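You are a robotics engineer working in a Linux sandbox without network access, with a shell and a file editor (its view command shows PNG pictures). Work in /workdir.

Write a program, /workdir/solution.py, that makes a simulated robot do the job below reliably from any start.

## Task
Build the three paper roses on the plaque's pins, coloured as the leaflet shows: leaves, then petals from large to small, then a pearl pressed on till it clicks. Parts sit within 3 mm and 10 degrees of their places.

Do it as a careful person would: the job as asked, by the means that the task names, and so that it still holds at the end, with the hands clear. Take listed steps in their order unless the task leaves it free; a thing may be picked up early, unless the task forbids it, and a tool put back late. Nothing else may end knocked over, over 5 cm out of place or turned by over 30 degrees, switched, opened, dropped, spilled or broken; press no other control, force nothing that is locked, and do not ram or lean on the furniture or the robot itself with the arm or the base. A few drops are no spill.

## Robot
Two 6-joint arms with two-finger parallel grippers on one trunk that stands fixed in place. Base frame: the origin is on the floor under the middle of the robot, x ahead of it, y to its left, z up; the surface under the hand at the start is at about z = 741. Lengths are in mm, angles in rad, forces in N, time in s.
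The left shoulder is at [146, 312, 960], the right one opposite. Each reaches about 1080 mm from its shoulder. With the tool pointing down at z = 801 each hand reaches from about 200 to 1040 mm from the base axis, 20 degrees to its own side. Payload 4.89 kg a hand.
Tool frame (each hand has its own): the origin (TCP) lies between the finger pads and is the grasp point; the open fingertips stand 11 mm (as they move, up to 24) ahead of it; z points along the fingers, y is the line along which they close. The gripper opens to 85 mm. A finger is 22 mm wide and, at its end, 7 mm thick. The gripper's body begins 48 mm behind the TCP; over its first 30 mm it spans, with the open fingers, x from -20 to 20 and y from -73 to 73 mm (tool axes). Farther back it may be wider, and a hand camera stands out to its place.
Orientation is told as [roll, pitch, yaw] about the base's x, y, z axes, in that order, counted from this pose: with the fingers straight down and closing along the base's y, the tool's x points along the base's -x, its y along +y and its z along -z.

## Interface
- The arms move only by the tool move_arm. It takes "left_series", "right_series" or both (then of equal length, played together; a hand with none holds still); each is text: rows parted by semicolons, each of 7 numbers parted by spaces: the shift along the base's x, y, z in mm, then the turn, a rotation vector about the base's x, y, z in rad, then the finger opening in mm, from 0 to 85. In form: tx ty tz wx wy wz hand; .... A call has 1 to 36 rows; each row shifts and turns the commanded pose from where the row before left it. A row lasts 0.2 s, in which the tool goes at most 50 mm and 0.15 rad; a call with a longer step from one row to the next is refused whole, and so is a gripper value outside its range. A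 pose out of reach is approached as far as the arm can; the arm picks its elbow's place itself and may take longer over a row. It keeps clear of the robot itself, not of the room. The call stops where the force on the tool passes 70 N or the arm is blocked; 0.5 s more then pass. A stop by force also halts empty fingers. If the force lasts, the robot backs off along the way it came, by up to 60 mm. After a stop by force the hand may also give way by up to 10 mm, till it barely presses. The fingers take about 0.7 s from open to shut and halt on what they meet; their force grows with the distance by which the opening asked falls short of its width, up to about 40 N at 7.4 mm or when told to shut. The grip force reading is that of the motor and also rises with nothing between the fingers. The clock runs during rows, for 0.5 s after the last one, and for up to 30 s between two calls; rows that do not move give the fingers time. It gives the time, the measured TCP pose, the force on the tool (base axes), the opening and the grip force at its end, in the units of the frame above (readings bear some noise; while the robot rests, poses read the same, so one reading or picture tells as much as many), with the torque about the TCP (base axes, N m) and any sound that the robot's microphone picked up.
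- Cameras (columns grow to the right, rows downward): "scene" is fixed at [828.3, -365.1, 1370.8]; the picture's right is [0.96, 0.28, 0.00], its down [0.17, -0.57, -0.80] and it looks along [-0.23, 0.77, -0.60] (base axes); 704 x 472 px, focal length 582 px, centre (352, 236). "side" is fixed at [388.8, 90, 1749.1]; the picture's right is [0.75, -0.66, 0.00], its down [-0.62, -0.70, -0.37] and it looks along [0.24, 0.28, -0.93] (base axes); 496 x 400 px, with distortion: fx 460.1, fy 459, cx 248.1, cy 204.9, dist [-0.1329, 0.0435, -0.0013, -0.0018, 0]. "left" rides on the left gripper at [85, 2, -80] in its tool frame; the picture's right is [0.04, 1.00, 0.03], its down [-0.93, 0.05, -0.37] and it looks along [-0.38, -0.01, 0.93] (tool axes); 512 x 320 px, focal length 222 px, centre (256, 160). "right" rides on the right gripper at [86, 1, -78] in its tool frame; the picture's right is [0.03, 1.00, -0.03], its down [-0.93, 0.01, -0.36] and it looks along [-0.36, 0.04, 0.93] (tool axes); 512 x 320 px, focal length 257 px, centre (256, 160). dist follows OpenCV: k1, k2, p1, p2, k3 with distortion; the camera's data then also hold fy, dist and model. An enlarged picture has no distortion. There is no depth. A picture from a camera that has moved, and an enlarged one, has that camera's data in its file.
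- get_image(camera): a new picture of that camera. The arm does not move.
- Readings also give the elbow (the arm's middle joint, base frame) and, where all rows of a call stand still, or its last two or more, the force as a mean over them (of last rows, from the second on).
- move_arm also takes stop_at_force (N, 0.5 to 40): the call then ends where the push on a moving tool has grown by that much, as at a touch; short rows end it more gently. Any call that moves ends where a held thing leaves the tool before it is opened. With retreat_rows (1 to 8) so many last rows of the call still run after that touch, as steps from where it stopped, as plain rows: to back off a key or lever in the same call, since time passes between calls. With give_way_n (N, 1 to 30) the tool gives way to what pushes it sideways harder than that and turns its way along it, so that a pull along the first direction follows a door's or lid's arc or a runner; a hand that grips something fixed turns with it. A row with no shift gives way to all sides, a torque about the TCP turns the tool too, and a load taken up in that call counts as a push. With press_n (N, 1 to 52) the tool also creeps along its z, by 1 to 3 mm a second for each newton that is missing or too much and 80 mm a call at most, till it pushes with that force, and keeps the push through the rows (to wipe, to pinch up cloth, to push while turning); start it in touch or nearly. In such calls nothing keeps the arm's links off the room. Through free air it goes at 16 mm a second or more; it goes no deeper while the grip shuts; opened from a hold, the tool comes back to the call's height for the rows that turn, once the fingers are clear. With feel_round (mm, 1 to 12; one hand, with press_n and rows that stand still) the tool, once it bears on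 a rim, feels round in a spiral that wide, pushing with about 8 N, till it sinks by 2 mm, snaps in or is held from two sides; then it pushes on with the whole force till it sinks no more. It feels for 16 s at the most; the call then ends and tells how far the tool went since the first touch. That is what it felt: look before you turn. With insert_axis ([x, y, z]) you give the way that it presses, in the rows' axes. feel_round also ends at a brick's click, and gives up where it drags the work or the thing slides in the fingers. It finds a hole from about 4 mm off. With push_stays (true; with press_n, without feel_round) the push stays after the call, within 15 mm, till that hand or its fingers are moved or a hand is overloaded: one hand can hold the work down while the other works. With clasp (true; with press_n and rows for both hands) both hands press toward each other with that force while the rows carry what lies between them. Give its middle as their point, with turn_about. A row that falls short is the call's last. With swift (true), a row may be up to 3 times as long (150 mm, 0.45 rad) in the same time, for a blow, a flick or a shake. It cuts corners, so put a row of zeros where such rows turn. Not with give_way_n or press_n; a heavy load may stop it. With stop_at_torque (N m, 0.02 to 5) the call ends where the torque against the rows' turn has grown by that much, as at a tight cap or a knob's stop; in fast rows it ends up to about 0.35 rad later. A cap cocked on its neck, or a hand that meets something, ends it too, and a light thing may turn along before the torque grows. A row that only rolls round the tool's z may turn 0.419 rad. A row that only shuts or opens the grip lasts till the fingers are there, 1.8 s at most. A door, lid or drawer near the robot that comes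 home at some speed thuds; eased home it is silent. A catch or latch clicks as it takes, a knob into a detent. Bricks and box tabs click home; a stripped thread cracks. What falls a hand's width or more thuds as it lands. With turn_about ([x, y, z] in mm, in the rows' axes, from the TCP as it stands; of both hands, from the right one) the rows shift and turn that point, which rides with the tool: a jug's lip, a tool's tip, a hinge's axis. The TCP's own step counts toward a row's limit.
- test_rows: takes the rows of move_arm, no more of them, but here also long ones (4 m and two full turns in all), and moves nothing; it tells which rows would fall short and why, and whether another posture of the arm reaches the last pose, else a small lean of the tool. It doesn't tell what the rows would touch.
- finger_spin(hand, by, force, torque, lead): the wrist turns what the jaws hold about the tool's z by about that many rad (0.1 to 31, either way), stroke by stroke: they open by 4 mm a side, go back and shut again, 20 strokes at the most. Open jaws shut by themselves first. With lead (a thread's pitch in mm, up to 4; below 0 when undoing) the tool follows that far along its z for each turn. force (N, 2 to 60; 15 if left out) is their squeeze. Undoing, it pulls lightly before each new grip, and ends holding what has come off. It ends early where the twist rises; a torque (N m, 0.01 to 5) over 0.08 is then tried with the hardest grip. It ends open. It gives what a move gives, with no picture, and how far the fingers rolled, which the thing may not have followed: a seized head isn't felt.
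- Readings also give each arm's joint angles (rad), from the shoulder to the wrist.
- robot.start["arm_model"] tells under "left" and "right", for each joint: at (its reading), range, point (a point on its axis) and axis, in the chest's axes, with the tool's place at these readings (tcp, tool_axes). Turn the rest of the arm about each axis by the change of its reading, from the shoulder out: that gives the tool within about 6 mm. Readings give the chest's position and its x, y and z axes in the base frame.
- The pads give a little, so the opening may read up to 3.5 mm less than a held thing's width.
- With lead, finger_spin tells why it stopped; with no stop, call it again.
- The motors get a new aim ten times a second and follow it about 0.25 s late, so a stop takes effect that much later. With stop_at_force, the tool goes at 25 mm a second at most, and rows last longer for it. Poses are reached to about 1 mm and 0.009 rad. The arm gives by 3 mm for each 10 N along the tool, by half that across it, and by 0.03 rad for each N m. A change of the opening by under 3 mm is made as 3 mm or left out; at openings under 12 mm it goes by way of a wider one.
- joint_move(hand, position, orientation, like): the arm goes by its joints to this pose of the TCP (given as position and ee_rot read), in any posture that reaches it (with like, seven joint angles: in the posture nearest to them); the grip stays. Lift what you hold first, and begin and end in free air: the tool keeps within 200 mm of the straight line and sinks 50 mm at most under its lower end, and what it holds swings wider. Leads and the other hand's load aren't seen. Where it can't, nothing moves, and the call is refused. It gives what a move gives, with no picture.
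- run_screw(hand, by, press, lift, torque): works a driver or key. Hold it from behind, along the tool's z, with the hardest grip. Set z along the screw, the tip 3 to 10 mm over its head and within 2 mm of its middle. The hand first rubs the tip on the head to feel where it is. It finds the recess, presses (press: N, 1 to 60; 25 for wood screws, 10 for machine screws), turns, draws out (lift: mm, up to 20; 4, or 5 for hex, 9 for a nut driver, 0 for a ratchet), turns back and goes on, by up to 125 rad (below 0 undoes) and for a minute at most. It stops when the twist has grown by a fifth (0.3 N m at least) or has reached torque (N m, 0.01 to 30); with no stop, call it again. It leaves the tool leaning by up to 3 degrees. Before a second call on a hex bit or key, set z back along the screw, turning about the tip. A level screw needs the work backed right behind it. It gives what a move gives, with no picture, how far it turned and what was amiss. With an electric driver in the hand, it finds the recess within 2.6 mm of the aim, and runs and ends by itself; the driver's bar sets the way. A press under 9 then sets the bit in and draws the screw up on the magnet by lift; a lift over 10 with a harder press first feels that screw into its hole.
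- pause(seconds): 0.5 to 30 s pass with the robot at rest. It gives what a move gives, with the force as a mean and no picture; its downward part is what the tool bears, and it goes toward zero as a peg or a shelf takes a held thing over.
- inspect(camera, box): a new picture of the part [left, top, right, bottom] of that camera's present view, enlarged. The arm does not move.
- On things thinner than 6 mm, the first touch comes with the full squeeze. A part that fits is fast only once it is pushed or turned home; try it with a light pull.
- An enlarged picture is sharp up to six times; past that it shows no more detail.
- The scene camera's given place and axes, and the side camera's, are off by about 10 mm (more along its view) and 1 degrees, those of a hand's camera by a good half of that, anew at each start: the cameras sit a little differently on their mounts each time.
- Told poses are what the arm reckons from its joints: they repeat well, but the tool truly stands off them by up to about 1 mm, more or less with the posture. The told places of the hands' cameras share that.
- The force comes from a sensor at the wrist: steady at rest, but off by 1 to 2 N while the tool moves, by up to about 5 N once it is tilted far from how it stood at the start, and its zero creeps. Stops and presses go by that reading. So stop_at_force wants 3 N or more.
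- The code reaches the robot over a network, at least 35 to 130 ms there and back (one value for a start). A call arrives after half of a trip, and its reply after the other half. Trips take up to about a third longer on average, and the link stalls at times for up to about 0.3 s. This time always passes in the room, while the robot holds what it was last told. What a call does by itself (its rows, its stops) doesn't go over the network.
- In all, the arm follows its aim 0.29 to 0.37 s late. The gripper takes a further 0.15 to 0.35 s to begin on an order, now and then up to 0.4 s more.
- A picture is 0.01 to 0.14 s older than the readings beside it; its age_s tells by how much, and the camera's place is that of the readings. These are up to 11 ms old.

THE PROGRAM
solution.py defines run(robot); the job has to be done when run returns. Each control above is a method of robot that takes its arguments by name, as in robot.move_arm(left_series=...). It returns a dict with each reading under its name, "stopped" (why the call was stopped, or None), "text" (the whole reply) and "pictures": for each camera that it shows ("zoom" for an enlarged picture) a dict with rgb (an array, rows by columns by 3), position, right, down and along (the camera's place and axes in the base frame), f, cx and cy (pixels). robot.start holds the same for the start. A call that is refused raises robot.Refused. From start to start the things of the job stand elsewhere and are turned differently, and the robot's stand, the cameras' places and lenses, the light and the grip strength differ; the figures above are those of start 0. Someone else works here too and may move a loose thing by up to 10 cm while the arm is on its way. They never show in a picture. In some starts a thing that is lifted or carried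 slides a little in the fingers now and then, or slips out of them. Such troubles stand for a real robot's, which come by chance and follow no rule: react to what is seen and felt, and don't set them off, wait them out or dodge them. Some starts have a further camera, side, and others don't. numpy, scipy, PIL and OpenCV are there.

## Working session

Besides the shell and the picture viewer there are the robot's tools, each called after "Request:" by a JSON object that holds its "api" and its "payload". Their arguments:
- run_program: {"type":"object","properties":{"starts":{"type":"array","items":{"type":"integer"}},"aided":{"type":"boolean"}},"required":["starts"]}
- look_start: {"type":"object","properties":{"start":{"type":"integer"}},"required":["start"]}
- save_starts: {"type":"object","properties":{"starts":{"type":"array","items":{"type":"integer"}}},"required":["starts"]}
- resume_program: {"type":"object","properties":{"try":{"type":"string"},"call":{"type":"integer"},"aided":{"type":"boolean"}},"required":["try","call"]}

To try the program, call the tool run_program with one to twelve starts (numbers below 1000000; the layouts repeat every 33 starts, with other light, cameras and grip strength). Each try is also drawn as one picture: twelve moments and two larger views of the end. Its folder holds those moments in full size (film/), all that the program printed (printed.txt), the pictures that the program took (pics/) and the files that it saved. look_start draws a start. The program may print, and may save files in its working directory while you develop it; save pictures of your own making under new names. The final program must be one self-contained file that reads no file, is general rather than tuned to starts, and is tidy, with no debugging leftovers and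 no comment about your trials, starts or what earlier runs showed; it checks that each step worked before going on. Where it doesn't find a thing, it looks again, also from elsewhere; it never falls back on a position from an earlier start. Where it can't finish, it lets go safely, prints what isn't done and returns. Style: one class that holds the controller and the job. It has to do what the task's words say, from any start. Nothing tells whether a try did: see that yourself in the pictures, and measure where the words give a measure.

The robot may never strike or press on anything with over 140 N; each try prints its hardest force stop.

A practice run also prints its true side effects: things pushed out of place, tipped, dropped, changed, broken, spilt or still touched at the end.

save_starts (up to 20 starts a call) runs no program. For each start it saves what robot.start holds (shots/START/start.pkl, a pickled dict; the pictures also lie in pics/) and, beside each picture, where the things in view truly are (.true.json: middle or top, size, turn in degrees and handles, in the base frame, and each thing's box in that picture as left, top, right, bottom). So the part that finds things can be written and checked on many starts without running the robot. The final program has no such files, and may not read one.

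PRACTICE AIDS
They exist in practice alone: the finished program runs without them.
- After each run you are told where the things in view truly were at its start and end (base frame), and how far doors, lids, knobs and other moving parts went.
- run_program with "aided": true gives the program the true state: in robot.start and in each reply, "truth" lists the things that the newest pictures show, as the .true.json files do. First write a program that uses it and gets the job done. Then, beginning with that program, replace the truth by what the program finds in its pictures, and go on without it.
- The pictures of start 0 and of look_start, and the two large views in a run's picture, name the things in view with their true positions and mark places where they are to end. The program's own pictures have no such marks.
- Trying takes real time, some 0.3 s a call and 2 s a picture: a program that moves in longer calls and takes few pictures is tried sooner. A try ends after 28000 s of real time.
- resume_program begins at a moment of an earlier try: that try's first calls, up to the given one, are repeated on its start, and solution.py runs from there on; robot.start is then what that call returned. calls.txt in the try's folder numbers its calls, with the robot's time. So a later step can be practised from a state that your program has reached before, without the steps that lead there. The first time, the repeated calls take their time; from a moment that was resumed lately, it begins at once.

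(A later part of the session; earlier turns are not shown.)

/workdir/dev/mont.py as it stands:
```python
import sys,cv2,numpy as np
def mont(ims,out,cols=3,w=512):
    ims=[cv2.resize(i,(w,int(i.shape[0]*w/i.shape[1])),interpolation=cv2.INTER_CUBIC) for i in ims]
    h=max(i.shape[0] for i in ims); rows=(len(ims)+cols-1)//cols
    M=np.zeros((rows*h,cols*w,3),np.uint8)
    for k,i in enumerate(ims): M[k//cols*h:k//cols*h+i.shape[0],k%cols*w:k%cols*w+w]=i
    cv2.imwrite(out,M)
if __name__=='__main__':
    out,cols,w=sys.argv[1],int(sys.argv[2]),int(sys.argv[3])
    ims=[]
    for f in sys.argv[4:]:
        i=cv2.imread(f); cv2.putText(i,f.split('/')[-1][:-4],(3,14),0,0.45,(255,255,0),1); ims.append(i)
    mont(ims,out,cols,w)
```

Request:
{"api": "run_program", "payload": {"starts": [132,134,135,136,153,155,157,158,159,160,162,163], "aided": true}}

```text
start 132: the program ran to its end; ended at 844 s after 578 calls; force stops 0; side effects: none; picture: runs/034_start132/film.png
truly, at the start (base frame, mm): leaf ring middle [742.0, 541.0, 745.0], turned -4.0 degrees; leaf ring middle [421.0, 318.0, 745.0], turned 115.0 degrees; leaf ring middle [472.0, 464.0, 745.0], turned -81.0 degrees; large petal cup middle [641.0, 151.0, 747.0], turned 131.0 degrees; large petal cup middle [663.0, 538.0, 747.0], turned -162.0 degrees; large petal cup middle [573.0, 506.0, 747.0], turned 75.0 degrees; medium petal cup middle [413.0, 521.0, 747.0], turned -20.0 degrees; medium petal cup middle [461.0, 230.0, 747.0], turned -3.0 degrees; medium petal cup middle [705.0, 432.0, 747.0], turned -75.0 degrees; small petal cup middle [729.0, 379.0, 747.0], turned -115.0 degrees; small petal cup middle [707.0, 264.0, 747.0], turned -88.0 degrees; small petal cup middle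 [826.0, 499.0, 747.0], turned 107.0 degrees; pearl stud middle [777.0, 85.0, 747.0], turned -103.0 degrees; pearl stud middle [743.0, 111.0, 747.0], turned 57.0 degrees; pearl stud middle [474.0, 368.0, 747.0], turned 61.0 degrees; short shop wall middle [590.0, -26.0, 788.0], turned -82.0 degrees
truly, at the end (base frame, mm): leaf ring middle [578.0, 239.0, 757.0], turned -13.0 degrees; leaf ring middle [580.0, 312.0, 757.0], turned 124.0 degrees; leaf ring middle [582.0, 385.0, 757.0], turned -88.0 degrees; large petal cup middle [582.0, 385.0, 764.0], turned 88.0 degrees; large petal cup middle [579.0, 312.0, 764.0], turned -152.0 degrees; large petal cup middle [578.0, 239.0, 764.0], turned 87.0 degrees; medium petal cup middle [581.0, 384.0, 770.0], turned -19.0 degrees; medium petal cup middle [580.0, 312.0, 770.0], turned 54.0 degrees; medium petal cup middle [578.0, 239.0, 770.0], turned -92.0 degrees; small petal cup middle [581.0, 385.0, 776.0], turned -86.0 degrees; small petal cup middle [580.0, 312.0, 776.0], turned -83.0 degrees; small petal cup middle [578.0, 239.0, 776.0], turned 85.0 degrees; pearl stud middle [578.0, 239.0, 785.0], turned 70.0 degrees; pearl stud middle [580.0, 312.0, 785.0], turned 85.0 degrees; pearl stud middle [581.0, 384.0, 785.0], turned 70.0 degrees; door plaque middle [570.0, 312.0, 762.0], turned -91.0 degrees
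all three roses are built
spin [6, -1, 3, -1, -1, -2, 0, 1, -1, 5, 8, -4] tilt 0

start 134: the program ran to its end; ended at 854 s after 582 calls; force stops 0; side effects: none; picture: runs/034_start134/film.png
truly, at the start (base frame, mm): leaf ring middle [521.0, 94.0, 754.0], turned -95.0 degrees; leaf ring middle [819.0, 589.0, 754.0], turned 52.0 degrees; leaf ring middle [789.0, 175.0, 754.0], turned -93.0 degrees; large petal cup middle [778.0, 418.0, 755.0], turned -143.0 degrees; large petal cup middle [804.0, 42.0, 755.0], turned 75.0 degrees; large petal cup middle [519.0, 444.0, 755.0], turned 53.0 degrees; medium petal cup middle [793.0, 240.0, 755.0], turned -126.0 degrees; medium petal cup middle [537.0, 277.0, 755.0], turned -50.0 degrees; medium petal cup middle [454.0, 419.0, 755.0], turned -58.0 degrees; small petal cup middle [547.0, 212.0, 755.0], turned -86.0 degrees; small petal cup middle [909.0, 461.0, 755.0], turned -64.0 degrees; small petal cup middle [553.0, 371.0, 755.0], turned 67.0 degrees; pearl stud middle [611.0, 112.0, 755.0], turned 22.0 degrees; pearl stud middle [900.0, 393.0, 755.0], turned -29.0 degrees; pearl stud middle [683.0, 106.0, 755.0], turned -53.0 degrees; street lamp middle [674.0, -137.0, 794.0], turned -92.0 degrees
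truly, at the end (base frame, mm): leaf ring middle [691.0, 249.0, 765.0], turned -85.0 degrees; leaf ring middle [688.0, 396.0, 765.0], turned 58.0 degrees; leaf ring middle [689.0, 322.0, 765.0], turned -80.0 degrees; large petal cup middle [688.0, 396.0, 772.0], turned 152.0 degrees; large petal cup middle [690.0, 323.0, 772.0], turned 150.0 degrees; large petal cup middle [690.0, 249.0, 772.0], turned 30.0 degrees; medium petal cup middle [688.0, 396.0, 779.0], turned -89.0 degrees; medium petal cup middle [689.0, 323.0, 779.0], turned -15.0 degrees; medium petal cup middle [691.0, 249.0, 779.0], turned -90.0 degrees; small petal cup middle [688.0, 396.0, 785.0], turned -92.0 degrees; small petal cup middle [689.0, 323.0, 785.0], turned -81.0 degrees; small petal cup middle [690.0, 249.0, 785.0], turned 91.0 degrees; pearl stud middle [690.0, 249.0, 794.0], turned 74.0 degrees; pearl stud middle [688.0, 396.0, 794.0], turned 49.0 degrees; pearl stud middle [689.0, 322.0, 794.0], turned 72.0 degrees; door plaque middle [679.0, 322.0, 770.0], turned -89.0 degrees
all three roses are built
spin [4, 3, 9, 1, -1, -1, 0, 2, -1, -3, 8, 0] tilt 0

start 135: the program ran to its end; ended at 929 s after 614 calls; force stops 0; side effects: none; picture: runs/034_start135/film.png
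truly, at the start (base frame, mm): leaf ring middle [405.0, 283.0, 739.0], turned -43.0 degrees; leaf ring middle [584.0, 549.0, 739.0], turned -93.0 degrees; leaf ring middle [359.0, 439.0, 739.0], turned -136.0 degrees; large petal cup middle [787.0, 300.0, 740.0], turned 92.0 degrees; large petal cup middle [443.0, 398.0, 740.0], turned -44.0 degrees; large petal cup middle [708.0, 299.0, 740.0], turned -144.0 degrees; medium petal cup middle [671.0, 534.0, 740.0], turned -166.0 degrees; medium petal cup middle [718.0, 468.0, 740.0], turned 140.0 degrees; medium petal cup middle [617.0, 34.0, 740.0], turned -100.0 degrees; small petal cup middle [511.0, 463.0, 741.0], turned -26.0 degrees; small petal cup middle [725.0, 186.0, 741.0], turned -10.0 degrees; small petal cup middle [397.0, 169.0, 741.0], turned 37.0 degrees; pearl stud middle [532.0, 66.0, 740.0], turned 158.0 degrees; pearl stud middle [791.0, 168.0, 740.0], turned 147.0 degrees; pearl stud middle [709.0, 62.0, 740.0], turned 18.0 degrees; short shop wall middle [610.0, -55.0, 776.0], turned -93.0 degrees
truly, at the end (base frame, mm): leaf ring middle [573.0, 313.0, 751.0], turned -15.0 degrees; leaf ring middle [572.0, 389.0, 751.0], turned -92.0 degrees; leaf ring middle [575.0, 238.0, 751.0], turned -158.0 degrees; large petal cup middle [572.0, 389.0, 758.0], turned 92.0 degrees; large petal cup middle [574.0, 313.0, 758.0], turned -29.0 degrees; large petal cup middle [574.0, 238.0, 758.0], turned -150.0 degrees; medium petal cup middle [572.0, 389.0, 764.0], turned -162.0 degrees; medium petal cup middle [574.0, 313.0, 764.0], turned 123.0 degrees; medium petal cup middle [575.0, 238.0, 764.0], turned -90.0 degrees; small petal cup middle [572.0, 389.0, 770.0], turned 6.0 degrees; small petal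 cup middle [573.0, 313.0, 770.0], turned -1.0 degrees; small petal cup middle [575.0, 238.0, 770.0], turned 0.0 degrees; pearl stud middle [573.0, 313.0, 780.0], turned -46.0 degrees; pearl stud middle [572.0, 388.0, 780.0], turned 35.0 degrees; pearl stud middle [575.0, 238.0, 780.0], turned 80.0 degrees; door plaque middle [563.0, 313.0, 756.0], turned -89.0 degrees
all three roses are built
spin [2, -3, 3, 1, 0, -1, -1, -4, -1, 5, -2, -1] tilt 0

start 136: the program ran to its end; ended at 939 s after 657 calls; force stops 0; side effects: none; picture: runs/034_start136/film.png
truly, at the start (base frame, mm): leaf ring middle [834.0, 371.0, 737.0], turned 165.0 degrees; leaf ring middle [725.0, 544.0, 737.0], turned 46.0 degrees; leaf ring middle [976.0, 368.0, 737.0], turned -83.0 degrees; large petal cup middle [608.0, 217.0, 738.0], turned -160.0 degrees; large petal cup middle [940.0, 245.0, 738.0], turned 16.0 degrees; large petal cup middle [840.0, 228.0, 738.0], turned -98.0 degrees; medium petal cup middle [897.0, 425.0, 739.0], turned -113.0 degrees; medium petal cup middle [899.0, 332.0, 739.0], turned 134.0 degrees; medium petal cup middle [593.0, 467.0, 739.0], turned 65.0 degrees; small petal cup middle [713.0, 155.0, 739.0], turned 76.0 degrees; small petal cup middle [661.0, 340.0, 739.0], turned 71.0 degrees; small petal cup middle [785.0, 90.0, 739.0], turned -129.0 degrees; pearl stud middle [903.0, 479.0, 738.0], turned -88.0 degrees; pearl stud middle [841.0, 498.0, 738.0], turned -84.0 degrees; pearl stud middle [640.0, 70.0, 738.0], turned 103.0 degrees; street lamp middle [623.0, -47.0, 781.0], turned -133.0 degrees
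truly, at the end (base frame, mm): leaf ring middle [760.0, 380.0, 748.0], turned 123.0 degrees; leaf ring middle [752.0, 239.0, 748.0], turned 48.0 degrees; leaf ring middle [756.0, 310.0, 748.0], turned -91.0 degrees; large petal cup middle [760.0, 380.0, 755.0], turned -152.0 degrees; large petal cup middle [756.0, 310.0, 755.0], turned 28.0 degrees; large petal cup middle [752.0, 239.0, 755.0], turned -33.0 degrees; medium petal cup middle [759.0, 380.0, 761.0], turned -94.0 degrees; medium petal cup middle [756.0, 309.0, 761.0], turned -164.0 degrees; medium petal cup middle [751.0, 240.0, 761.0], turned 50.0 degrees; small petal cup middle [760.0, 380.0, 767.0], turned 83.0 degrees; small petal cup middle [756.0, 310.0, 767.0], turned 86.0 degrees; small petal cup middle [752.0, 239.0, 767.0], turned -94.0 degrees; pearl stud middle [756.0, 310.0, 775.0], turned 49.0 degrees; pearl stud middle [760.0, 380.0, 775.0], turned 46.0 degrees; pearl stud middle [752.0, 239.0, 775.0], turned 85.0 degrees; door plaque middle [746.0, 310.0, 753.0], turned -93.0 degrees
trouble: the part is no longer where it was seen
trouble: the part has turned
trouble: the part has turned
trouble: the part has turned
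trouble: the part has turned
trouble: the part has turned
all three roses are built
spin [0, -3, 2, 1, 1, 0, -1, 1, -1, -4, -1, -1] tilt 0

start 153: the program ran to its end; ended at 889 s after 592 calls; force stops 0; side effects: none; picture: runs/034_start153/film.png
truly, at the start (base frame, mm): leaf ring middle [731.0, 387.0, 744.0], turned 16.0 degrees; leaf ring middle [605.0, 330.0, 744.0], turned -89.0 degrees; leaf ring middle [901.0, 356.0, 744.0], turned 120.0 degrees; large petal cup middle [438.0, 99.0, 745.0], turned -66.0 degrees; large petal cup middle [703.0, 33.0, 745.0], turned -109.0 degrees; large petal cup middle [813.0, 53.0, 745.0], turned 175.0 degrees; medium petal cup middle [696.0, 442.0, 745.0], turned -27.0 degrees; medium petal cup middle [893.0, 67.0, 745.0], turned 157.0 degrees; medium petal cup middle [541.0, 209.0, 745.0], turned 109.0 degrees; small petal cup middle [818.0, 201.0, 746.0], turned 109.0 degrees; small petal cup middle [856.0, 281.0, 746.0], turned -51.0 degrees; small petal cup middle [568.0, 70.0, 746.0], turned 129.0 degrees; pearl stud middle [895.0, -14.0, 745.0], turned 134.0 degrees; pearl stud middle [751.0, 95.0, 745.0], turned -27.0 degrees; pearl stud middle [504.0, 161.0, 745.0], turned 76.0 degrees; short shop wall middle [684.0, -103.0, 785.0], turned -88.0 degrees
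truly, at the end (base frame, mm): leaf ring middle [711.0, 299.0, 755.0], turned 45.0 degrees; leaf ring middle [701.0, 226.0, 755.0], turned -96.0 degrees; leaf ring middle [689.0, 153.0, 755.0], turned 122.0 degrees; large petal cup middle [711.0, 299.0, 763.0], turned -39.0 degrees; large petal cup middle [700.0, 226.0, 763.0], turned -103.0 degrees; large petal cup middle [690.0, 153.0, 763.0], turned -159.0 degrees; medium petal cup middle [711.0, 298.0, 769.0], turned -27.0 degrees; medium petal cup middle [701.0, 225.0, 769.0], turned -171.0 degrees; medium petal cup middle [690.0, 153.0, 769.0], turned 116.0 degrees; small petal cup middle [711.0, 299.0, 775.0], turned 78.0 degrees; small petal cup middle [701.0, 226.0, 775.0], turned -6.0 degrees; small petal cup middle [690.0, 153.0, 775.0], turned 177.0 degrees; pearl stud middle [690.0, 152.0, 784.0], turned 47.0 degrees; pearl stud middle [711.0, 298.0, 784.0], turned 136.0 degrees; pearl stud middle [700.0, 225.0, 784.0], turned 72.0 degrees; door plaque middle [691.0, 227.0, 760.0], turned -98.0 degrees
all three roses are built
spin [-1, 2, 4, -1, -5, -1, -1, -1, -2, -4, 2, 5] tilt 0

start 155: the program ran to its end; ended at 855 s after 566 calls; force stops 0; side effects: none; picture: runs/034_start155/film.png
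truly, at the start (base frame, mm): leaf ring middle [940.0, 214.0, 736.0], turned -65.0 degrees; leaf ring middle [564.0, 174.0, 736.0], turned -170.0 degrees; leaf ring middle [734.0, 61.0, 736.0], turned 153.0 degrees; large petal cup middle [686.0, 421.0, 738.0], turned -23.0 degrees; large petal cup middle [965.0, 407.0, 738.0], turned -50.0 degrees; large petal cup middle [866.0, 139.0, 738.0], turned 111.0 degrees; medium petal cup middle [929.0, 135.0, 738.0], turned -158.0 degrees; medium petal cup middle [839.0, 436.0, 738.0], turned -62.0 degrees; medium petal cup middle [875.0, 363.0, 738.0], turned 1.0 degrees; small petal cup middle [635.0, 307.0, 738.0], turned -25.0 degrees; small petal cup middle [551.0, 296.0, 738.0], turned -102.0 degrees; small petal cup middle [837.0, 264.0, 738.0], turned -17.0 degrees; pearl stud middle [879.0, -38.0, 738.0], turned -70.0 degrees; pearl stud middle [621.0, 68.0, 738.0], turned 167.0 degrees; pearl stud middle [753.0, -3.0, 738.0], turned -177.0 degrees; street lamp middle [659.0, -169.0, 782.0], turned -113.0 degrees
truly, at the end (base frame, mm): leaf ring middle [747.0, 315.0, 748.0], turned -94.0 degrees; leaf ring middle [729.0, 173.0, 748.0], turned -169.0 degrees; leaf ring middle [738.0, 244.0, 748.0], turned -169.0 degrees; large petal cup middle [747.0, 315.0, 755.0], turned -37.0 degrees; large petal cup middle [738.0, 244.0, 755.0], turned -37.0 degrees; large petal cup middle [729.0, 174.0, 755.0], turned 141.0 degrees; medium petal cup middle [747.0, 315.0, 760.0], turned -97.0 degrees; medium petal cup middle [738.0, 245.0, 760.0], turned -97.0 degrees; medium petal cup middle [729.0, 174.0, 760.0], turned 46.0 degrees; small petal cup middle [747.0, 315.0, 766.0], turned 1.0 degrees; small petal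 cup middle [738.0, 245.0, 766.0], turned -98.0 degrees; small petal cup middle [729.0, 174.0, 766.0], turned 1.0 degrees; pearl stud middle [729.0, 174.0, 775.0], turned 59.0 degrees; pearl stud middle [747.0, 315.0, 775.0], turned 82.0 degrees; pearl stud middle [738.0, 244.0, 775.0], turned 46.0 degrees; door plaque middle [729.0, 245.0, 752.0], turned -97.0 degrees
trouble: the part is no longer where it was seen
all three roses are built
spin [3, 0, 0, 0, 0, -2, 0, 0, -1, 8, -1, 8] tilt 0

start 157: the program ran to its end; ended at 786 s after 557 calls; force stops 0; side effects: none; picture: runs/034_start157/film.png
truly, at the start (base frame, mm): leaf ring middle [768.0, 527.0, 751.0], turned 173.0 degrees; leaf ring middle [505.0, 583.0, 751.0], turned -81.0 degrees; leaf ring middle [862.0, 238.0, 751.0], turned 21.0 degrees; large petal cup middle [543.0, 360.0, 753.0], turned -71.0 degrees; large petal cup middle [895.0, 533.0, 753.0], turned 141.0 degrees; large petal cup middle [833.0, 657.0, 753.0], turned -174.0 degrees; medium petal cup middle [798.0, 312.0, 753.0], turned -120.0 degrees; medium petal cup middle [555.0, 427.0, 753.0], turned 23.0 degrees; medium petal cup middle [877.0, 438.0, 753.0], turned 57.0 degrees; small petal cup middle [604.0, 95.0, 753.0], turned -107.0 degrees; small petal cup middle [765.0, 472.0, 753.0], turned 17.0 degrees; small petal cup middle [567.0, 274.0, 753.0], turned -100.0 degrees; pearl stud middle [607.0, 374.0, 753.0], turned -54.0 degrees; pearl stud middle [815.0, 390.0, 753.0], turned 2.0 degrees; pearl stud middle [743.0, 201.0, 753.0], turned -165.0 degrees; street lamp middle [735.0, 87.0, 792.0], turned -134.0 degrees
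truly, at the end (base frame, mm): leaf ring middle [685.0, 498.0, 763.0], turned -148.0 degrees; leaf ring middle [692.0, 424.0, 763.0], turned -85.0 degrees; leaf ring middle [697.0, 350.0, 763.0], turned 69.0 degrees; large petal cup middle [685.0, 498.0, 771.0], turned -87.0 degrees; large petal cup middle [690.0, 424.0, 771.0], turned 153.0 degrees; large petal cup middle [697.0, 349.0, 771.0], turned -145.0 degrees; medium petal cup middle [685.0, 498.0, 777.0], turned -83.0 degrees; medium petal cup middle [691.0, 424.0, 777.0], turned 59.0 degrees; medium petal cup middle [697.0, 350.0, 777.0], turned 59.0 degrees; small petal cup middle [685.0, 498.0, 783.0], turned -87.0 degrees; small petal cup middle [692.0, 424.0, 783.0], turned 9.0 degrees; small petal cup middle [697.0, 350.0, 783.0], turned -85.0 degrees; pearl stud middle [685.0, 498.0, 792.0], turned 69.0 degrees; pearl stud middle [691.0, 424.0, 792.0], turned 72.0 degrees; pearl stud middle [697.0, 349.0, 792.0], turned 69.0 degrees; door plaque middle [681.0, 423.0, 768.0], turned -85.0 degrees
all three roses are built
spin [9, 0, 10, -2, -2, 0, 2, 0, 0, -2, 4, 0] tilt 0

start 158: the program ran to its end; ended at 905 s after 594 calls; force stops 0; side effects: none; picture: runs/034_start158/film.png
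truly, at the start (base frame, mm): leaf ring middle [887.0, 407.0, 743.0], turned -93.0 degrees; leaf ring middle [540.0, 241.0, 743.0], turned -69.0 degrees; leaf ring middle [828.0, 247.0, 743.0], turned -75.0 degrees; large petal cup middle [742.0, 428.0, 744.0], turned 10.0 degrees; large petal cup middle [911.0, 218.0, 744.0], turned 127.0 degrees; large petal cup middle [457.0, 74.0, 744.0], turned 30.0 degrees; medium petal cup middle [476.0, 485.0, 745.0], turned -62.0 degrees; medium petal cup middle [597.0, 339.0, 745.0], turned -59.0 degrees; medium petal cup middle [880.0, 44.0, 745.0], turned 47.0 degrees; small petal cup middle [795.0, 110.0, 745.0], turned 95.0 degrees; small petal cup middle [649.0, -17.0, 745.0], turned 161.0 degrees; small petal cup middle [849.0, 132.0, 745.0], turned -89.0 degrees; pearl stud middle [725.0, 38.0, 744.0], turned -117.0 degrees; pearl stud middle [813.0, 362.0, 744.0], turned -91.0 degrees; pearl stud middle [932.0, 470.0, 744.0], turned -109.0 degrees; short shop wall middle [647.0, -100.0, 781.0], turned -85.0 degrees
truly, at the end (base frame, mm): leaf ring middle [688.0, 195.0, 755.0], turned -86.0 degrees; leaf ring middle [688.0, 269.0, 755.0], turned -98.0 degrees; leaf ring middle [687.0, 343.0, 755.0], turned -95.0 degrees; large petal cup middle [688.0, 344.0, 762.0], turned 32.0 degrees; large petal cup middle [688.0, 269.0, 762.0], turned 152.0 degrees; large petal cup middle [688.0, 195.0, 762.0], turned 29.0 degrees; medium petal cup middle [688.0, 344.0, 768.0], turned -89.0 degrees; medium petal cup middle [688.0, 269.0, 768.0], turned -17.0 degrees; medium petal cup middle [689.0, 195.0, 768.0], turned 61.0 degrees; small petal cup middle [688.0, 344.0, 774.0], turned 95.0 degrees; small petal cup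 middle [688.0, 269.0, 774.0], turned 97.0 degrees; small petal cup middle [688.0, 195.0, 774.0], turned -88.0 degrees; pearl stud middle [688.0, 269.0, 784.0], turned 73.0 degrees; pearl stud middle [688.0, 344.0, 784.0], turned 47.0 degrees; pearl stud middle [688.0, 194.0, 784.0], turned 39.0 degrees; door plaque middle [678.0, 269.0, 760.0], turned -90.0 degrees
all three roses are built
spin [4, -8, -5, 2, 2, -1, 1, 1, 7, 5, 7, 2] tilt 0

start 159: the program ran to its end; ended at 900 s after 606 calls; force stops 0; side effects: none; picture: runs/034_start159/film.png
truly, at the start (base frame, mm): leaf ring middle [818.0, 165.0, 751.0], turned 36.0 degrees; leaf ring middle [900.0, 95.0, 751.0], turned -64.0 degrees; leaf ring middle [570.0, 260.0, 751.0], turned 102.0 degrees; large petal cup middle [881.0, 265.0, 753.0], turned -156.0 degrees; large petal cup middle [988.0, 396.0, 753.0], turned -50.0 degrees; large petal cup middle [696.0, 445.0, 753.0], turned 169.0 degrees; medium petal cup middle [589.0, 162.0, 753.0], turned -66.0 degrees; medium petal cup middle [633.0, 393.0, 753.0], turned -48.0 degrees; medium petal cup middle [806.0, 389.0, 753.0], turned 6.0 degrees; small petal cup middle [799.0, 89.0, 753.0], turned 88.0 degrees; small petal cup middle [922.0, 197.0, 753.0], turned -71.0 degrees; small petal cup middle [761.0, 6.0, 753.0], turned -136.0 degrees; pearl stud middle [566.0, 41.0, 753.0], turned 116.0 degrees; pearl stud middle [679.0, 22.0, 753.0], turned 62.0 degrees; pearl stud middle [940.0, 275.0, 753.0], turned -33.0 degrees; street lamp middle [600.0, -202.0, 792.0], turned -107.0 degrees
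truly, at the end (base frame, mm): leaf ring middle [743.0, 274.0, 763.0], turned 47.0 degrees; leaf ring middle [717.0, 128.0, 763.0], turned -27.0 degrees; leaf ring middle [730.0, 201.0, 763.0], turned 125.0 degrees; large petal cup middle [742.0, 274.0, 770.0], turned -100.0 degrees; large petal cup middle [730.0, 201.0, 770.0], turned -41.0 degrees; large petal cup middle [717.0, 128.0, 770.0], turned -163.0 degrees; medium petal cup middle [743.0, 274.0, 777.0], turned -28.0 degrees; medium petal cup middle [729.0, 201.0, 777.0], turned -28.0 degrees; medium petal cup middle [717.0, 129.0, 777.0], turned -26.0 degrees; small petal cup middle [743.0, 274.0, 783.0], turned 77.0 degrees; small petal cup middle [730.0, 202.0, 783.0], turned -99.0 degrees; small petal cup middle [717.0, 129.0, 783.0], turned -103.0 degrees; pearl stud middle [717.0, 128.0, 792.0], turned 79.0 degrees; pearl stud middle [730.0, 201.0, 792.0], turned -179.0 degrees; pearl stud middle [743.0, 274.0, 792.0], turned 128.0 degrees; door plaque middle [720.0, 203.0, 768.0], turned -100.0 degrees
all three roses are built
spin [3, 1, 9, 0, -1, -3, 0, 0, 2, -3, 1, -3] tilt 0

start 160: the program ran to its end; ended at 911 s after 604 calls; force stops 0; side effects: none; picture: runs/034_start160/film.png
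truly, at the start (base frame, mm): leaf ring middle [756.0, 67.0, 752.0], turned -72.0 degrees; leaf ring middle [647.0, -39.0, 752.0], turned 145.0 degrees; leaf ring middle [919.0, -33.0, 752.0], turned 176.0 degrees; large petal cup middle [873.0, 220.0, 753.0], turned -50.0 degrees; large petal cup middle [911.0, 326.0, 753.0], turned 63.0 degrees; large petal cup middle [873.0, 459.0, 753.0], turned -19.0 degrees; medium petal cup middle [687.0, 343.0, 754.0], turned -79.0 degrees; medium petal cup middle [769.0, 469.0, 754.0], turned -125.0 degrees; medium petal cup middle [938.0, 42.0, 754.0], turned 121.0 degrees; small petal cup middle [620.0, 179.0, 754.0], turned 131.0 degrees; small petal cup middle [1018.0, 193.0, 754.0], turned 37.0 degrees; small petal cup middle [930.0, 144.0, 754.0], turned -135.0 degrees; pearl stud middle [702.0, 439.0, 753.0], turned -132.0 degrees; pearl stud middle [961.0, 427.0, 753.0], turned -150.0 degrees; pearl stud middle [572.0, 53.0, 753.0], turned -124.0 degrees; shop sign middle [715.0, -117.0, 768.0], turned -95.0 degrees
truly, at the end (base frame, mm): leaf ring middle [792.0, 314.0, 763.0], turned -93.0 degrees; leaf ring middle [779.0, 174.0, 763.0], turned 118.0 degrees; leaf ring middle [786.0, 245.0, 763.0], turned -23.0 degrees; large petal cup middle [791.0, 315.0, 770.0], turned -35.0 degrees; large petal cup middle [785.0, 244.0, 770.0], turned 85.0 degrees; large petal cup middle [779.0, 174.0, 770.0], turned -34.0 degrees; medium petal cup middle [792.0, 315.0, 776.0], turned -21.0 degrees; medium petal cup middle [786.0, 245.0, 776.0], turned -166.0 degrees; medium petal cup middle [778.0, 175.0, 776.0], turned 120.0 degrees; small petal cup middle [792.0, 315.0, 782.0], turned -179.0 degrees; small petal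 cup middle [785.0, 245.0, 782.0], turned 94.0 degrees; small petal cup middle [779.0, 175.0, 782.0], turned -89.0 degrees; pearl stud middle [792.0, 315.0, 790.0], turned 135.0 degrees; pearl stud middle [785.0, 245.0, 790.0], turned 135.0 degrees; pearl stud middle [779.0, 175.0, 790.0], turned 69.0 degrees; door plaque middle [776.0, 245.0, 768.0], turned -95.0 degrees
trouble: the part is not in the fingers
all three roses are built
spin [2, -3, 0, 0, 0, 1, 2, 1, -1, 6, 9, 6] tilt 0

start 162: the program ran to its end; ended at 856 s after 578 calls; force stops 0; side effects: none; picture: runs/034_start162/film.png
truly, at the start (base frame, mm): leaf ring middle [978.0, 308.0, 735.0], turned -73.0 degrees; leaf ring middle [957.0, 129.0, 735.0], turned -88.0 degrees; leaf ring middle [641.0, 321.0, 735.0], turned 86.0 degrees; large petal cup middle [863.0, 399.0, 736.0], turned 3.0 degrees; large petal cup middle [787.0, 424.0, 736.0], turned -50.0 degrees; large petal cup middle [838.0, 206.0, 736.0], turned -179.0 degrees; medium petal cup middle [760.0, -1.0, 737.0], turned 70.0 degrees; medium petal cup middle [908.0, -14.0, 737.0], turned -5.0 degrees; medium petal cup middle [1009.0, 429.0, 737.0], turned -51.0 degrees; small petal cup middle [917.0, 205.0, 737.0], turned 19.0 degrees; small petal cup middle [636.0, 86.0, 737.0], turned 102.0 degrees; small petal cup middle [674.0, 198.0, 737.0], turned -165.0 degrees; pearl stud middle [875.0, 41.0, 737.0], turned 45.0 degrees; pearl stud middle [838.0, 79.0, 737.0], turned -149.0 degrees; pearl stud middle [761.0, 374.0, 737.0], turned -89.0 degrees; street lamp middle [623.0, -207.0, 779.0], turned -106.0 degrees
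truly, at the end (base frame, mm): leaf ring middle [749.0, 135.0, 746.0], turned -84.0 degrees; leaf ring middle [756.0, 205.0, 746.0], turned -95.0 degrees; leaf ring middle [764.0, 276.0, 746.0], turned 117.0 degrees; large petal cup middle [763.0, 277.0, 753.0], turned 16.0 degrees; large petal cup middle [756.0, 206.0, 753.0], turned -36.0 degrees; large petal cup middle [749.0, 135.0, 753.0], turned -156.0 degrees; medium petal cup middle [764.0, 276.0, 759.0], turned 120.0 degrees; medium petal cup middle [756.0, 206.0, 759.0], turned -97.0 degrees; medium petal cup middle [749.0, 135.0, 759.0], turned -21.0 degrees; small petal cup middle [764.0, 277.0, 765.0], turned -13.0 degrees; small petal cup middle [756.0, 206.0, 765.0], turned 94.0 degrees; small petal cup middle [748.0, 135.0, 765.0], turned -99.0 degrees; pearl stud middle [748.0, 135.0, 774.0], turned 50.0 degrees; pearl stud middle [756.0, 206.0, 774.0], turned 40.0 degrees; pearl stud middle [763.0, 276.0, 774.0], turned 80.0 degrees; door plaque middle [747.0, 207.0, 751.0], turned -96.0 degrees
all three roses are built
spin [12, 1, -3, -8, 0, 0, 0, -1, 3, -7, 10, -3] tilt 0

start 163: the program ran to its end; ended at 829 s after 556 calls; force stops 0; side effects: none; picture: runs/034_start163/film.png
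truly, at the start (base frame, mm): leaf ring middle [877.0, 514.0, 744.0], turned 125.0 degrees; leaf ring middle [578.0, 461.0, 744.0], turned 76.0 degrees; leaf ring middle [780.0, 408.0, 744.0], turned -10.0 degrees; large petal cup middle [609.0, 528.0, 745.0], turned -108.0 degrees; large petal cup middle [883.0, 304.0, 745.0], turned -26.0 degrees; large petal cup middle [682.0, 538.0, 745.0], turned -178.0 degrees; medium petal cup middle [714.0, 119.0, 746.0], turned 35.0 degrees; medium petal cup middle [549.0, 272.0, 746.0], turned -2.0 degrees; medium petal cup middle [819.0, 133.0, 746.0], turned 5.0 degrees; small petal cup middle [453.0, 344.0, 746.0], turned 141.0 degrees; small petal cup middle [804.0, 323.0, 746.0], turned -4.0 degrees; small petal cup middle [912.0, 397.0, 746.0], turned 108.0 degrees; pearl stud middle [748.0, 547.0, 746.0], turned 110.0 degrees; pearl stud middle [621.0, 587.0, 746.0], turned 34.0 degrees; pearl stud middle [795.0, 238.0, 746.0], turned -144.0 degrees; shop sign middle [648.0, -8.0, 761.0], turned -75.0 degrees
truly, at the end (base frame, mm): leaf ring middle [688.0, 287.0, 755.0], turned 122.0 degrees; leaf ring middle [694.0, 359.0, 755.0], turned 60.0 degrees; leaf ring middle [700.0, 430.0, 755.0], turned -20.0 degrees; large petal cup middle [699.0, 430.0, 762.0], turned -96.0 degrees; large petal cup middle [693.0, 359.0, 762.0], turned -35.0 degrees; large petal cup middle [688.0, 287.0, 762.0], turned -155.0 degrees; medium petal cup middle [700.0, 431.0, 768.0], turned 121.0 degrees; medium petal cup middle [694.0, 359.0, 768.0], turned 49.0 degrees; medium petal cup middle [688.0, 288.0, 768.0], turned 49.0 degrees; small petal cup middle [700.0, 430.0, 774.0], turned -177.0 degrees; small petal cup middle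 [694.0, 359.0, 774.0], turned -8.0 degrees; small petal cup middle [688.0, 288.0, 774.0], turned 82.0 degrees; pearl stud middle [700.0, 430.0, 783.0], turned 72.0 degrees; pearl stud middle [688.0, 287.0, 783.0], turned 68.0 degrees; pearl stud middle [694.0, 359.0, 783.0], turned 70.0 degrees; door plaque middle [684.0, 360.0, 760.0], turned -95.0 degrees
trouble: the part is no longer where it was seen
all three roses are built
spin [1, 11, 3, -1, 0, 0, 0, 0, 0, 8, -3, -3] tilt 0
```

```bash
cd /workdir && grep -n -B9 "pick TROUBLE the part has turned" runs/034_start136/log.txt | cut -c1-200 | grep -v " fit " | head -70; echo; grep -n -B22 -A12 "TROUBLE the part is not in" runs/034_start160/log.txt | cut -c1-200 | grep -v " fit " | head -60
```

```text
439-523 lower 781.18 -> True err 4.32
440-533    !!  ['heard: snap'] [-3.6, 0.9, 23.7] 0.0
441-534 press_pearl 1 -> None 
442-===== 534 2 pearl
443-536 scan [640.2 69.4 732.6] 70 -> None 1
444-537 examine {pearl white [640.7 69.2 732.6] 282.00} -> True TRUE pearl [-0.7 0.8 -0.6] yaw 103.0 tilt 88 | 24 61 64
445-537 choose_grip TROUBLE no room for the hand
446-537 choose_grip {pearl white [640.7 69.2 732.6] 282.00} G13/15 arr arr -> [641.3 65.8 758.1 100.0 10.0] 
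447-539 examine {pearl white [640.4 71.7 732.6] 102.00} -> True TRUE pearl [-0.4 -1.7 -0.6] yaw 103.0 tilt 88 | 30 58 59
448:539 pick TROUBLE the part has turned
449-539 add_layer TROUBLE the part has turned
450-540 set_fingers 30.70 -> 30.70 30.7 0.0N
451-543 scan [640.8 65.4 827.8] -> None 1
452-===== 543 2 pearl
453-545 scan [640.8 69.6 732.6] 70 -> None 1
454-546 examine {pearl white [640.5 69.3 732.6] 282.00} -> True TRUE pearl [-0.5 0.7 -0.6] yaw 103.0 tilt 88 | 24 61 63
455-546 choose_grip TROUBLE no room for the hand
456-546 choose_grip {pearl white [640.5 69.3 732.6] 282.00} G13/15 arr arr -> [641.1 66.0 758.1 100.0 10.0] 
457-548 examine {pearl white [640.0 71.4 732.6] 102.00} -> True TRUE pearl [0.0 -1.4 -0.6] yaw 103.0 tilt 88 | 30 60 62
458:548 pick TROUBLE the part has turned
459-548 add_layer TROUBLE the part has turned
460-549 set_fingers 30.70 -> 30.70 30.7 0.0N
461-552 scan [640.5 65.7 827.2] -> None 1
462-===== 552 2 pearl
463-554 scan [640.5 69.9 732.6] 70 -> None 1
464-555 examine {pearl white [640.5 69.3 732.6] 282.00} -> True TRUE pearl [-0.5 0.7 -0.6] yaw 103.0 tilt 88 | 25 62 64
465-555 choose_grip TROUBLE no room for the hand
466-555 choose_grip {pearl white [640.5 69.3 732.6] 282.00} G13/15 arr arr -> [641.1 65.9 758.1 100.0 10.0] 
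467-557 examine {pearl white [640.2 71.3 732.6] 102.00} -> True TRUE pearl [-0.2 -1.3 -0.6] yaw 103.0 tilt 88 | 31 59 61
468:557 pick TROUBLE the part has turned
469-557 add_layer TROUBLE the part has turned
470-558 set_fingers 30.70 -> 30.70 30.7 0.0N
471-561 scan [640.3 66.8 827.3] -> None 1
472-===== 561 2 pearl
473-563 scan [641.0 69.6 732.6] 70 -> None 1
474-564 examine {pearl white [640.5 69.3 732.6] 282.00} -> True TRUE pearl [-0.5 0.7 -0.6] yaw 103.0 tilt 88 | 25 62 66
475-564 choose_grip TROUBLE no room for the hand
476-564 choose_grip {pearl white [640.5 69.3 732.6] 282.00} G13/15 arr arr -> [641.1 66.0 758.1 100.0 10.0] 
477-566 examine {pearl white [640.1 71.7 732.6] 102.00} -> True TRUE pearl [-0.1 -1.7 -0.6] yaw 103.0 tilt 88 | 30 60 62
478:566 pick TROUBLE the part has turned
479-566 add_layer TROUBLE the part has turned
480-567 set_fingers 30.70 -> 30.70 30.7 0.0N
481-570 scan [640.8 66.0 828.0] -> None 1
482-===== 570 2 pearl
483-572 scan [640.8 69.5 732.6] 70 -> None 1
484-573 examine {pearl white [640.5 69.3 732.6] 282.00} -> True TRUE pearl [-0.5 0.7 -0.6] yaw 103.0 tilt 88 | 23 62 64
485-573 choose_grip TROUBLE no room for the hand
486-573 choose_grip {pearl white [640.5 69.3 732.6] 282.00} G13/15 arr arr -> [641.1 65.9 758.1 100.0 10.0] 
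487-575 examine {pearl white [640.0 71.3 732.6] 102.00} -> True TRUE pearl [0.0 -1.3 -0.6] yaw 103.0 tilt 88 | 28 57 59
488:575 pick TROUBLE the part has turned

163-220 sight_pin 2 -> None 
164-221 settle [778.7 175.5 797.0] 1.50 -> None err [-0.1 0.4 0.5]
166-222 sight_held large [-10.1 -0.0 24.6] 8 -> [-10.0 -0.8 24.7] TRUE large [-0.0 -1.5 -0.6] yaw -34.0 tilt 0
167-224 settle [778.7 175.5 792.0] 0.45 -> None err [0.2 0.3 0.5]
168-225 lower 783.03 -> False err -0.28
169-226 lower 765.44 4 3 -> False err 0.21
170-227 set_fingers 54.80 -> 55.20 55.2 0.1N
171-228 thread 2 -> None 
172-230 seat_error 2 1 42.94 -> 0.10 TRUE large [0.3 -1.5 -0.9] yaw -34.0 tilt 0 | 15 15 15 15 19 65 68 69 29 9 9 9 9 6 4 8 12 12 9 0 7 6 6
173-230 add_layer 2 -> None 
174-===== 230 0 medium
175-232 scan [685.7 344.8 748.0] 70 -> None 9
176-233 examine {medium pink [686.8 344.4 748.0] 64.00} -> True TRUE mediu [0.2 -1.4 -0.0] yaw -79.0 tilt 0 | 99 90
177-233 choose_grip {medium pink [686.8 344.4 748.0] 64.00} G37/10 arr arr -> [681.7 339.1 774.3 46.0 35.0] 
178-235 examine {medium pink [686.3 343.8 748.0] 64.00} -> True TRUE mediu [0.7 -0.8 -0.0] yaw -79.0 tilt 0 | 98 78
179-236 set_fingers 45.87 -> 46.10 46.1 0.0N
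180-237 settle [686.3 343.8 768.0] 0.80 -> None err [0.1 0.0 -0.2]
181-238 lower 748.02 -> False err -0.10
182-239 set_fingers 33.27 -> 33.10 33.1 0.0N
183-240 set_fingers 38.87 -> 39.10 39.1 0.1N
184-241 set_fingers 32.27 -> 31.90 31.9 0.1N
185:241 pick TROUBLE the part is not in the fingers
186:241 add_layer TROUBLE the part is not in the fingers
187-242 set_fingers 35.90 -> 36.00 36.0 0.0N
188-245 scan [681.3 338.4 843.1] -> None 9
189-===== 245 0 medium
190-247 scan [618.3 411.2 748.0] 70 -> None 9
191-248 examine {medium pink [619.5 410.7 748.0] 70.00} -> True TRUE mediu [0.5 -1.7 -0.0] yaw -73.0 tilt 0 | 99 89
192-248 choose_grip {medium pink [619.5 410.7 748.0] 70.00} G37/10 arr arr -> [615.0 404.9 774.3 52.0 35.0] 
193-250 examine {medium pink [619.1 409.7 748.0] 70.00} -> True TRUE mediu [0.9 -0.7 -0.0] yaw -73.0 tilt 0 | 99 87
194-251 set_fingers 45.87 -> 46.10 46.1 0.0N
195-253 settle [619.1 409.7 768.0] 0.80 -> None err [0.1 -0.7 -0.1]
196-254 lower 748.02 -> False err -0.21
197-255 set_fingers 33.27 -> 36.50 36.5 8.7N
198-257 pick {medium pink [619.1 409.7 748.0] 70.00} G37/10 [615.0 404.9 774.3 52.0 35.0] -> None 36.5 8.9N
```

```bash
cd /workdir && sed -n 489,560p runs/034_start136/log.txt | cut -c1-170 | grep -v " fit \|settle\|lower"; python3 dev/show.py runs/034_start136 2 536 537 539 546; cat dev/ld.py dev/show.py dev/sc.py
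```

```text
575 add_layer TROUBLE the part has turned
576 set_fingers 30.70 -> 30.70 30.7 0.0N
579 scan [640.7 65.7 827.6] -> None 1
===== 579 2 pearl
581 scan [640.7 69.9 732.6] 70 -> None 1
582 examine {pearl white [640.4 69.3 732.6] 282.00} -> True TRUE pearl [-0.4 0.7 -0.6] yaw 103.0 tilt 88 | 24 62 65
582 choose_grip TROUBLE no room for the hand
582 choose_grip {pearl white [640.4 69.3 732.6] 282.00} G13/15 arr arr -> [641.0 65.9 758.1 100.0 10.0] 
584 examine {pearl white [640.6 69.0 732.6] 280.00} -> True TRUE pearl [-0.6 1.0 -0.6] yaw 103.0 tilt 88 | 31 59 59
585 set_fingers 27.24 -> 26.70 26.7 0.0N
594 set_fingers 7.64 -> 11.90 11.9 18.5N
596 pick {pearl white [640.6 69.0 732.6] 280.00} G13/15 [641.0 65.9 758.1 100.0 10.0] -> None 11.9 18.7N
601 set_fingers 26.90 -> 26.70 26.7 0.1N
602 put_down [615.0 263.2 758.1 75.0 10.0] -> None 
604 scan [616.0 266.3 732.6] 70 -> None 1
605 examine {pearl white [613.9 267.2 732.6] 254.00} -> True TRUE pearl [0.1 0.8 -0.6] yaw 158.0 tilt 87 | 27 58 71
605 choose_grip {pearl white [613.9 267.2 732.6] 254.00} G13/12 arr arr -> [610.0 253.8 756.0 74.0 52.0] 
607 examine {pearl white [614.1 267.5 732.6] 254.00} -> True TRUE pearl [-0.1 0.5 -0.6] yaw 158.0 tilt 87 | 26 51 62
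608 set_fingers 24.24 -> 24.10 24.1 0.1N
613 set_fingers 7.64 -> 11.90 11.9 19.3N
615 pick {pearl white [614.1 267.5 732.6] 254.00} G13/12 [610.0 253.8 756.0 74.0 52.0] -> None 11.9 19.6N
620 set_fingers 23.90 -> 23.50 23.5 0.1N
621 put_down [573.4 222.9 758.6 60.0 -34.5] -> None 
623 scan [562.1 203.4 732.6] 70 -> None 1
624 examine {pearl white [564.5 207.8 732.6] None} -> True TRUE pearl [-0.5 0.2 2.4] yaw 85.0 tilt 0 | 74 24 24
624 choose_grip {pearl white [564.5 207.8 732.6] None} G13/10 -> [561.2 202.1 763.9 60.0 30.0] 
626 examine {pearl white [564.4 208.1 732.6] None} -> True TRUE pearl [-0.4 -0.1 2.4] yaw 85.0 tilt 0 | 79 24 24
627 set_fingers 22.24 -> 24.10 24.1 0.0N
630 set_fingers 6.64 -> 11.90 11.9 18.1N
632 pick {pearl white [564.4 208.1 732.6] None} G13/10 [561.2 202.1 763.9 60.0 30.0] -> None 11.9 18.1N
634 sight_pin 2 -> None 
636 sight_held pearl [-10.3 0.0 30.7] 8 -> [-10.2 0.6 30.7] TRUE pearl [-0.4 -0.1 2.3] yaw 85.0 tilt 0
640 set_fingers 19.90 -> 20.00 20.0 0.4N
641 thread 2 -> None 
643 seat_error 2 4 59.78 -> 0.99 TRUE pearl [-0.3 0.0 4.4] yaw 85.0 tilt 0 | 10 19 21 21 22 30 63 64 49 18 4
643 add_layer 2 -> None 
644 set_fingers 0 -> 0.00 0.0 25.0N
653    !!  ['heard: snap'] [-2.0, 0.9, 19.8] 0.0
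654 press_pearl 2 -> None 
655 set_fingers 4.00 -> 4.10 4.1 0.0N
import sys,pickle,glob,time,cv2,numpy as np
sys.path.insert(0,'/workdir/dev')
from roses import *
from mont import mont
np.set_printoptions(suppress=True,linewidth=200,precision=2)
class F: pass
def load(d):
    out=[]
    with open(d+'/rec.pkl','rb') as f:
        while True:
            try: out.append(pickle.load(f))
            except EOFError: break
    return out
class Run:
    def __init__(s,d):
        s.d=d; s.rec=load(d); r=F(); r.start=s.rec[0][3] if 'left' in s.rec[0][3].get('pictures',{}) and 'arm_model' in s.rec[0][3] else {**pickle.load(open('/workdir/shots/0/start.pkl','rb')),**s.rec[1][3],'pictures':s.rec[2][3]['pictures']}; s.b=RoseBuilder(r); s.pics=[]; rd=r.start; s.T={}
        for i,(name,tag,kw,rep) in enumerate(s.rec):
            if 'left_position' in rep: rd=rep
            for t in rep.get('truth') or []: s.T[(t['name'],tuple(t['centre']))]=t
            if name in('get_image','inspect'): s.pics.append((tag,kw['camera'],list(rep['pictures'].values())[0],rd,rep.get('truth'),i))
    def view(s,p):
        s.b.reading=p[3]; v=s.b.as_view(p[2],p[3] if p[1]=='left' else None); v['rd']=p[3]; v['tag']=p[0]; v['truth']=p[4]; v['n']=p[5]; return v
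    def views(s,pre): return [s.view(p) for p in s.pics if p[0].startswith(pre)]
def bgr(v,txt=None):
    a=v['rgb'] if isinstance(v,dict) else v
    if a.ndim==2: a=np.dstack([a]*3)
    i=np.clip(a[...,::-1],0,255).astype(np.uint8).copy()
    txt=txt or (isinstance(v,dict) and '%d %s'%(v['n'],v['tag']))
    if txt: cv2.putText(i,txt,(3,14),0,0.5,(255,255,0),1)
    return i
def calib18(R):
    b=R.b
    shots=[(p[2],p[3],side) for g in (70,40) for side,p in zip((-1,1),[p for p in R.pics if p[0]=='fing%d'%g][1:])]
    for reach in (16,5): f=b.sight_fingers(shots,reach); m=b.adjust(f,[])
    pl=[t for t in R.T.values() if 'plaque' in t['name']][0]; b.table=pl['foot_top_z'][0]; b.plaque=(np.array([*pl['centre'][:2],b.table+11]),pl['yaw']+180)
    return len(f),m
import sys; sys.path.insert(0,'/workdir/dev')
from ld import *
R=Run('/workdir/runs/'+sys.argv[1]); ns=[int(x) for x in sys.argv[3:]]
ims=[bgr(R.view(p)) for n in ns for p in R.pics if p[5]==n]
c=int(sys.argv[2]); mont(ims,'/tmp/m.png',c,min(512,1400//c))
import re,glob,sys,collections,numpy as np
D=collections.defaultdict(list)
for f in sorted(glob.glob('/workdir/runs/%s/log.txt'%sys.argv[1])):
    for l in open(f):
        m=re.match(r'(\d+) examine \{(\w+) (\w+) \[(.*?)\] (.*?)\} -> (\w+) TRUE (\w+) +\[(.*?)\] yaw \S+ tilt (\d+) \| (.*)',l)
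        if not m: continue
        e=np.array(m[8].split(),float); real=m[2].startswith(m[7]) and np.hypot(*e[:2])<10; s=[int(x) for x in m[10].split()]
        sc=max(s) if m[2]=='pearl' else min(s)
        D[(m[2],'real' if real else 'FALSE','up' if m[2]=='pearl' and s[0]>s[2] else '')].append(sc)
for k in sorted(D): v=sorted(D[k]); print(k,len(v),v[:10] if k[1]=='real' else v[::-1][:14])Traceback (most recent call last):
  File "/workdir/dev/show.py", line 3, in <module>
    R=Run('/workdir/runs/'+sys.argv[1]); ns=[int(x) for x in sys.argv[3:]]
  File "/workdir/dev/ld.py", line 16, in __init__
    s.d=d; s.rec=load(d); r=F(); r.start=s.rec[0][3] if 'left' in s.rec[0][3].get('pictures',{}) and 'arm_model' in s.rec[0][3] else {**pickle.load(open('/workdir/shots/0/start.pkl','rb')),**s.rec[1][3],'pictures':s.rec[2][3]['pictures']}; s.b=RoseBuilder(r); s.pics=[]; rd=r.start; s.T={}
                 ~~~~^^^
  File "/workdir/dev/ld.py", line 9, in load
    with open(d+'/rec.pkl','rb') as f:
         ~~~~^^^^^^^^^^^^^^^^^^^
FileNotFoundError: [Errno 2] No such file or directory: '/workdir/runs/runs/034_start136/rec.pkl'
```

View /tmp/m.png

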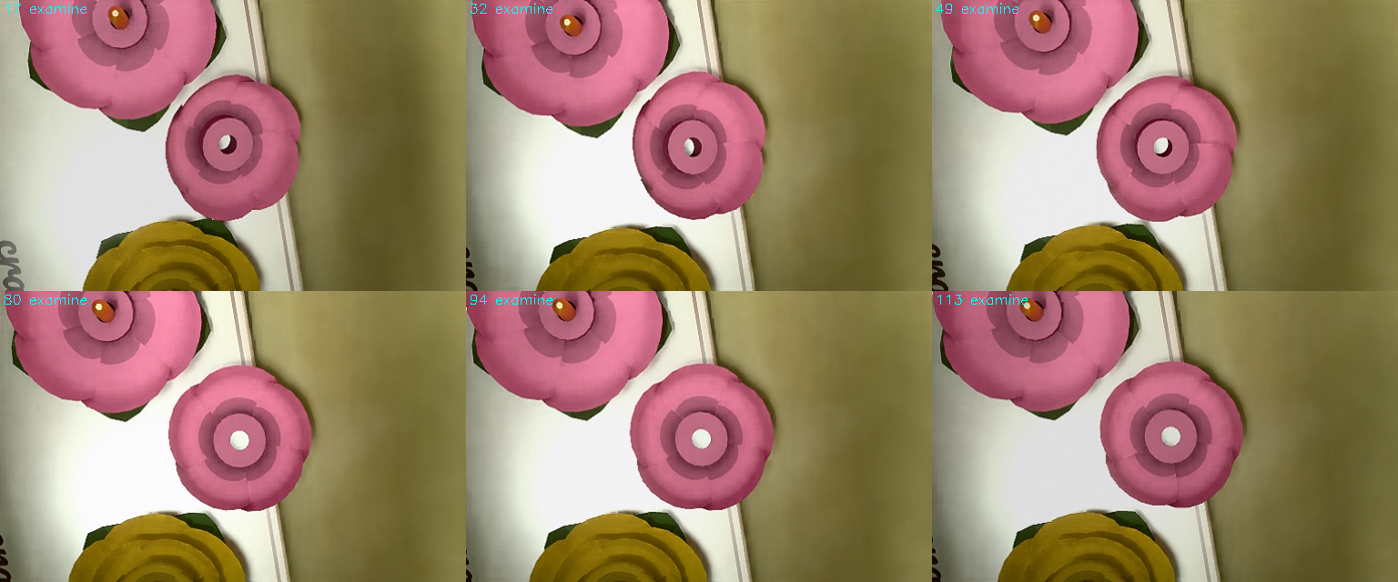

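```bash
cd /workdir && python3 dev/show.py 034_start136 2 536 537 539 584
```

```text
(no output)
```

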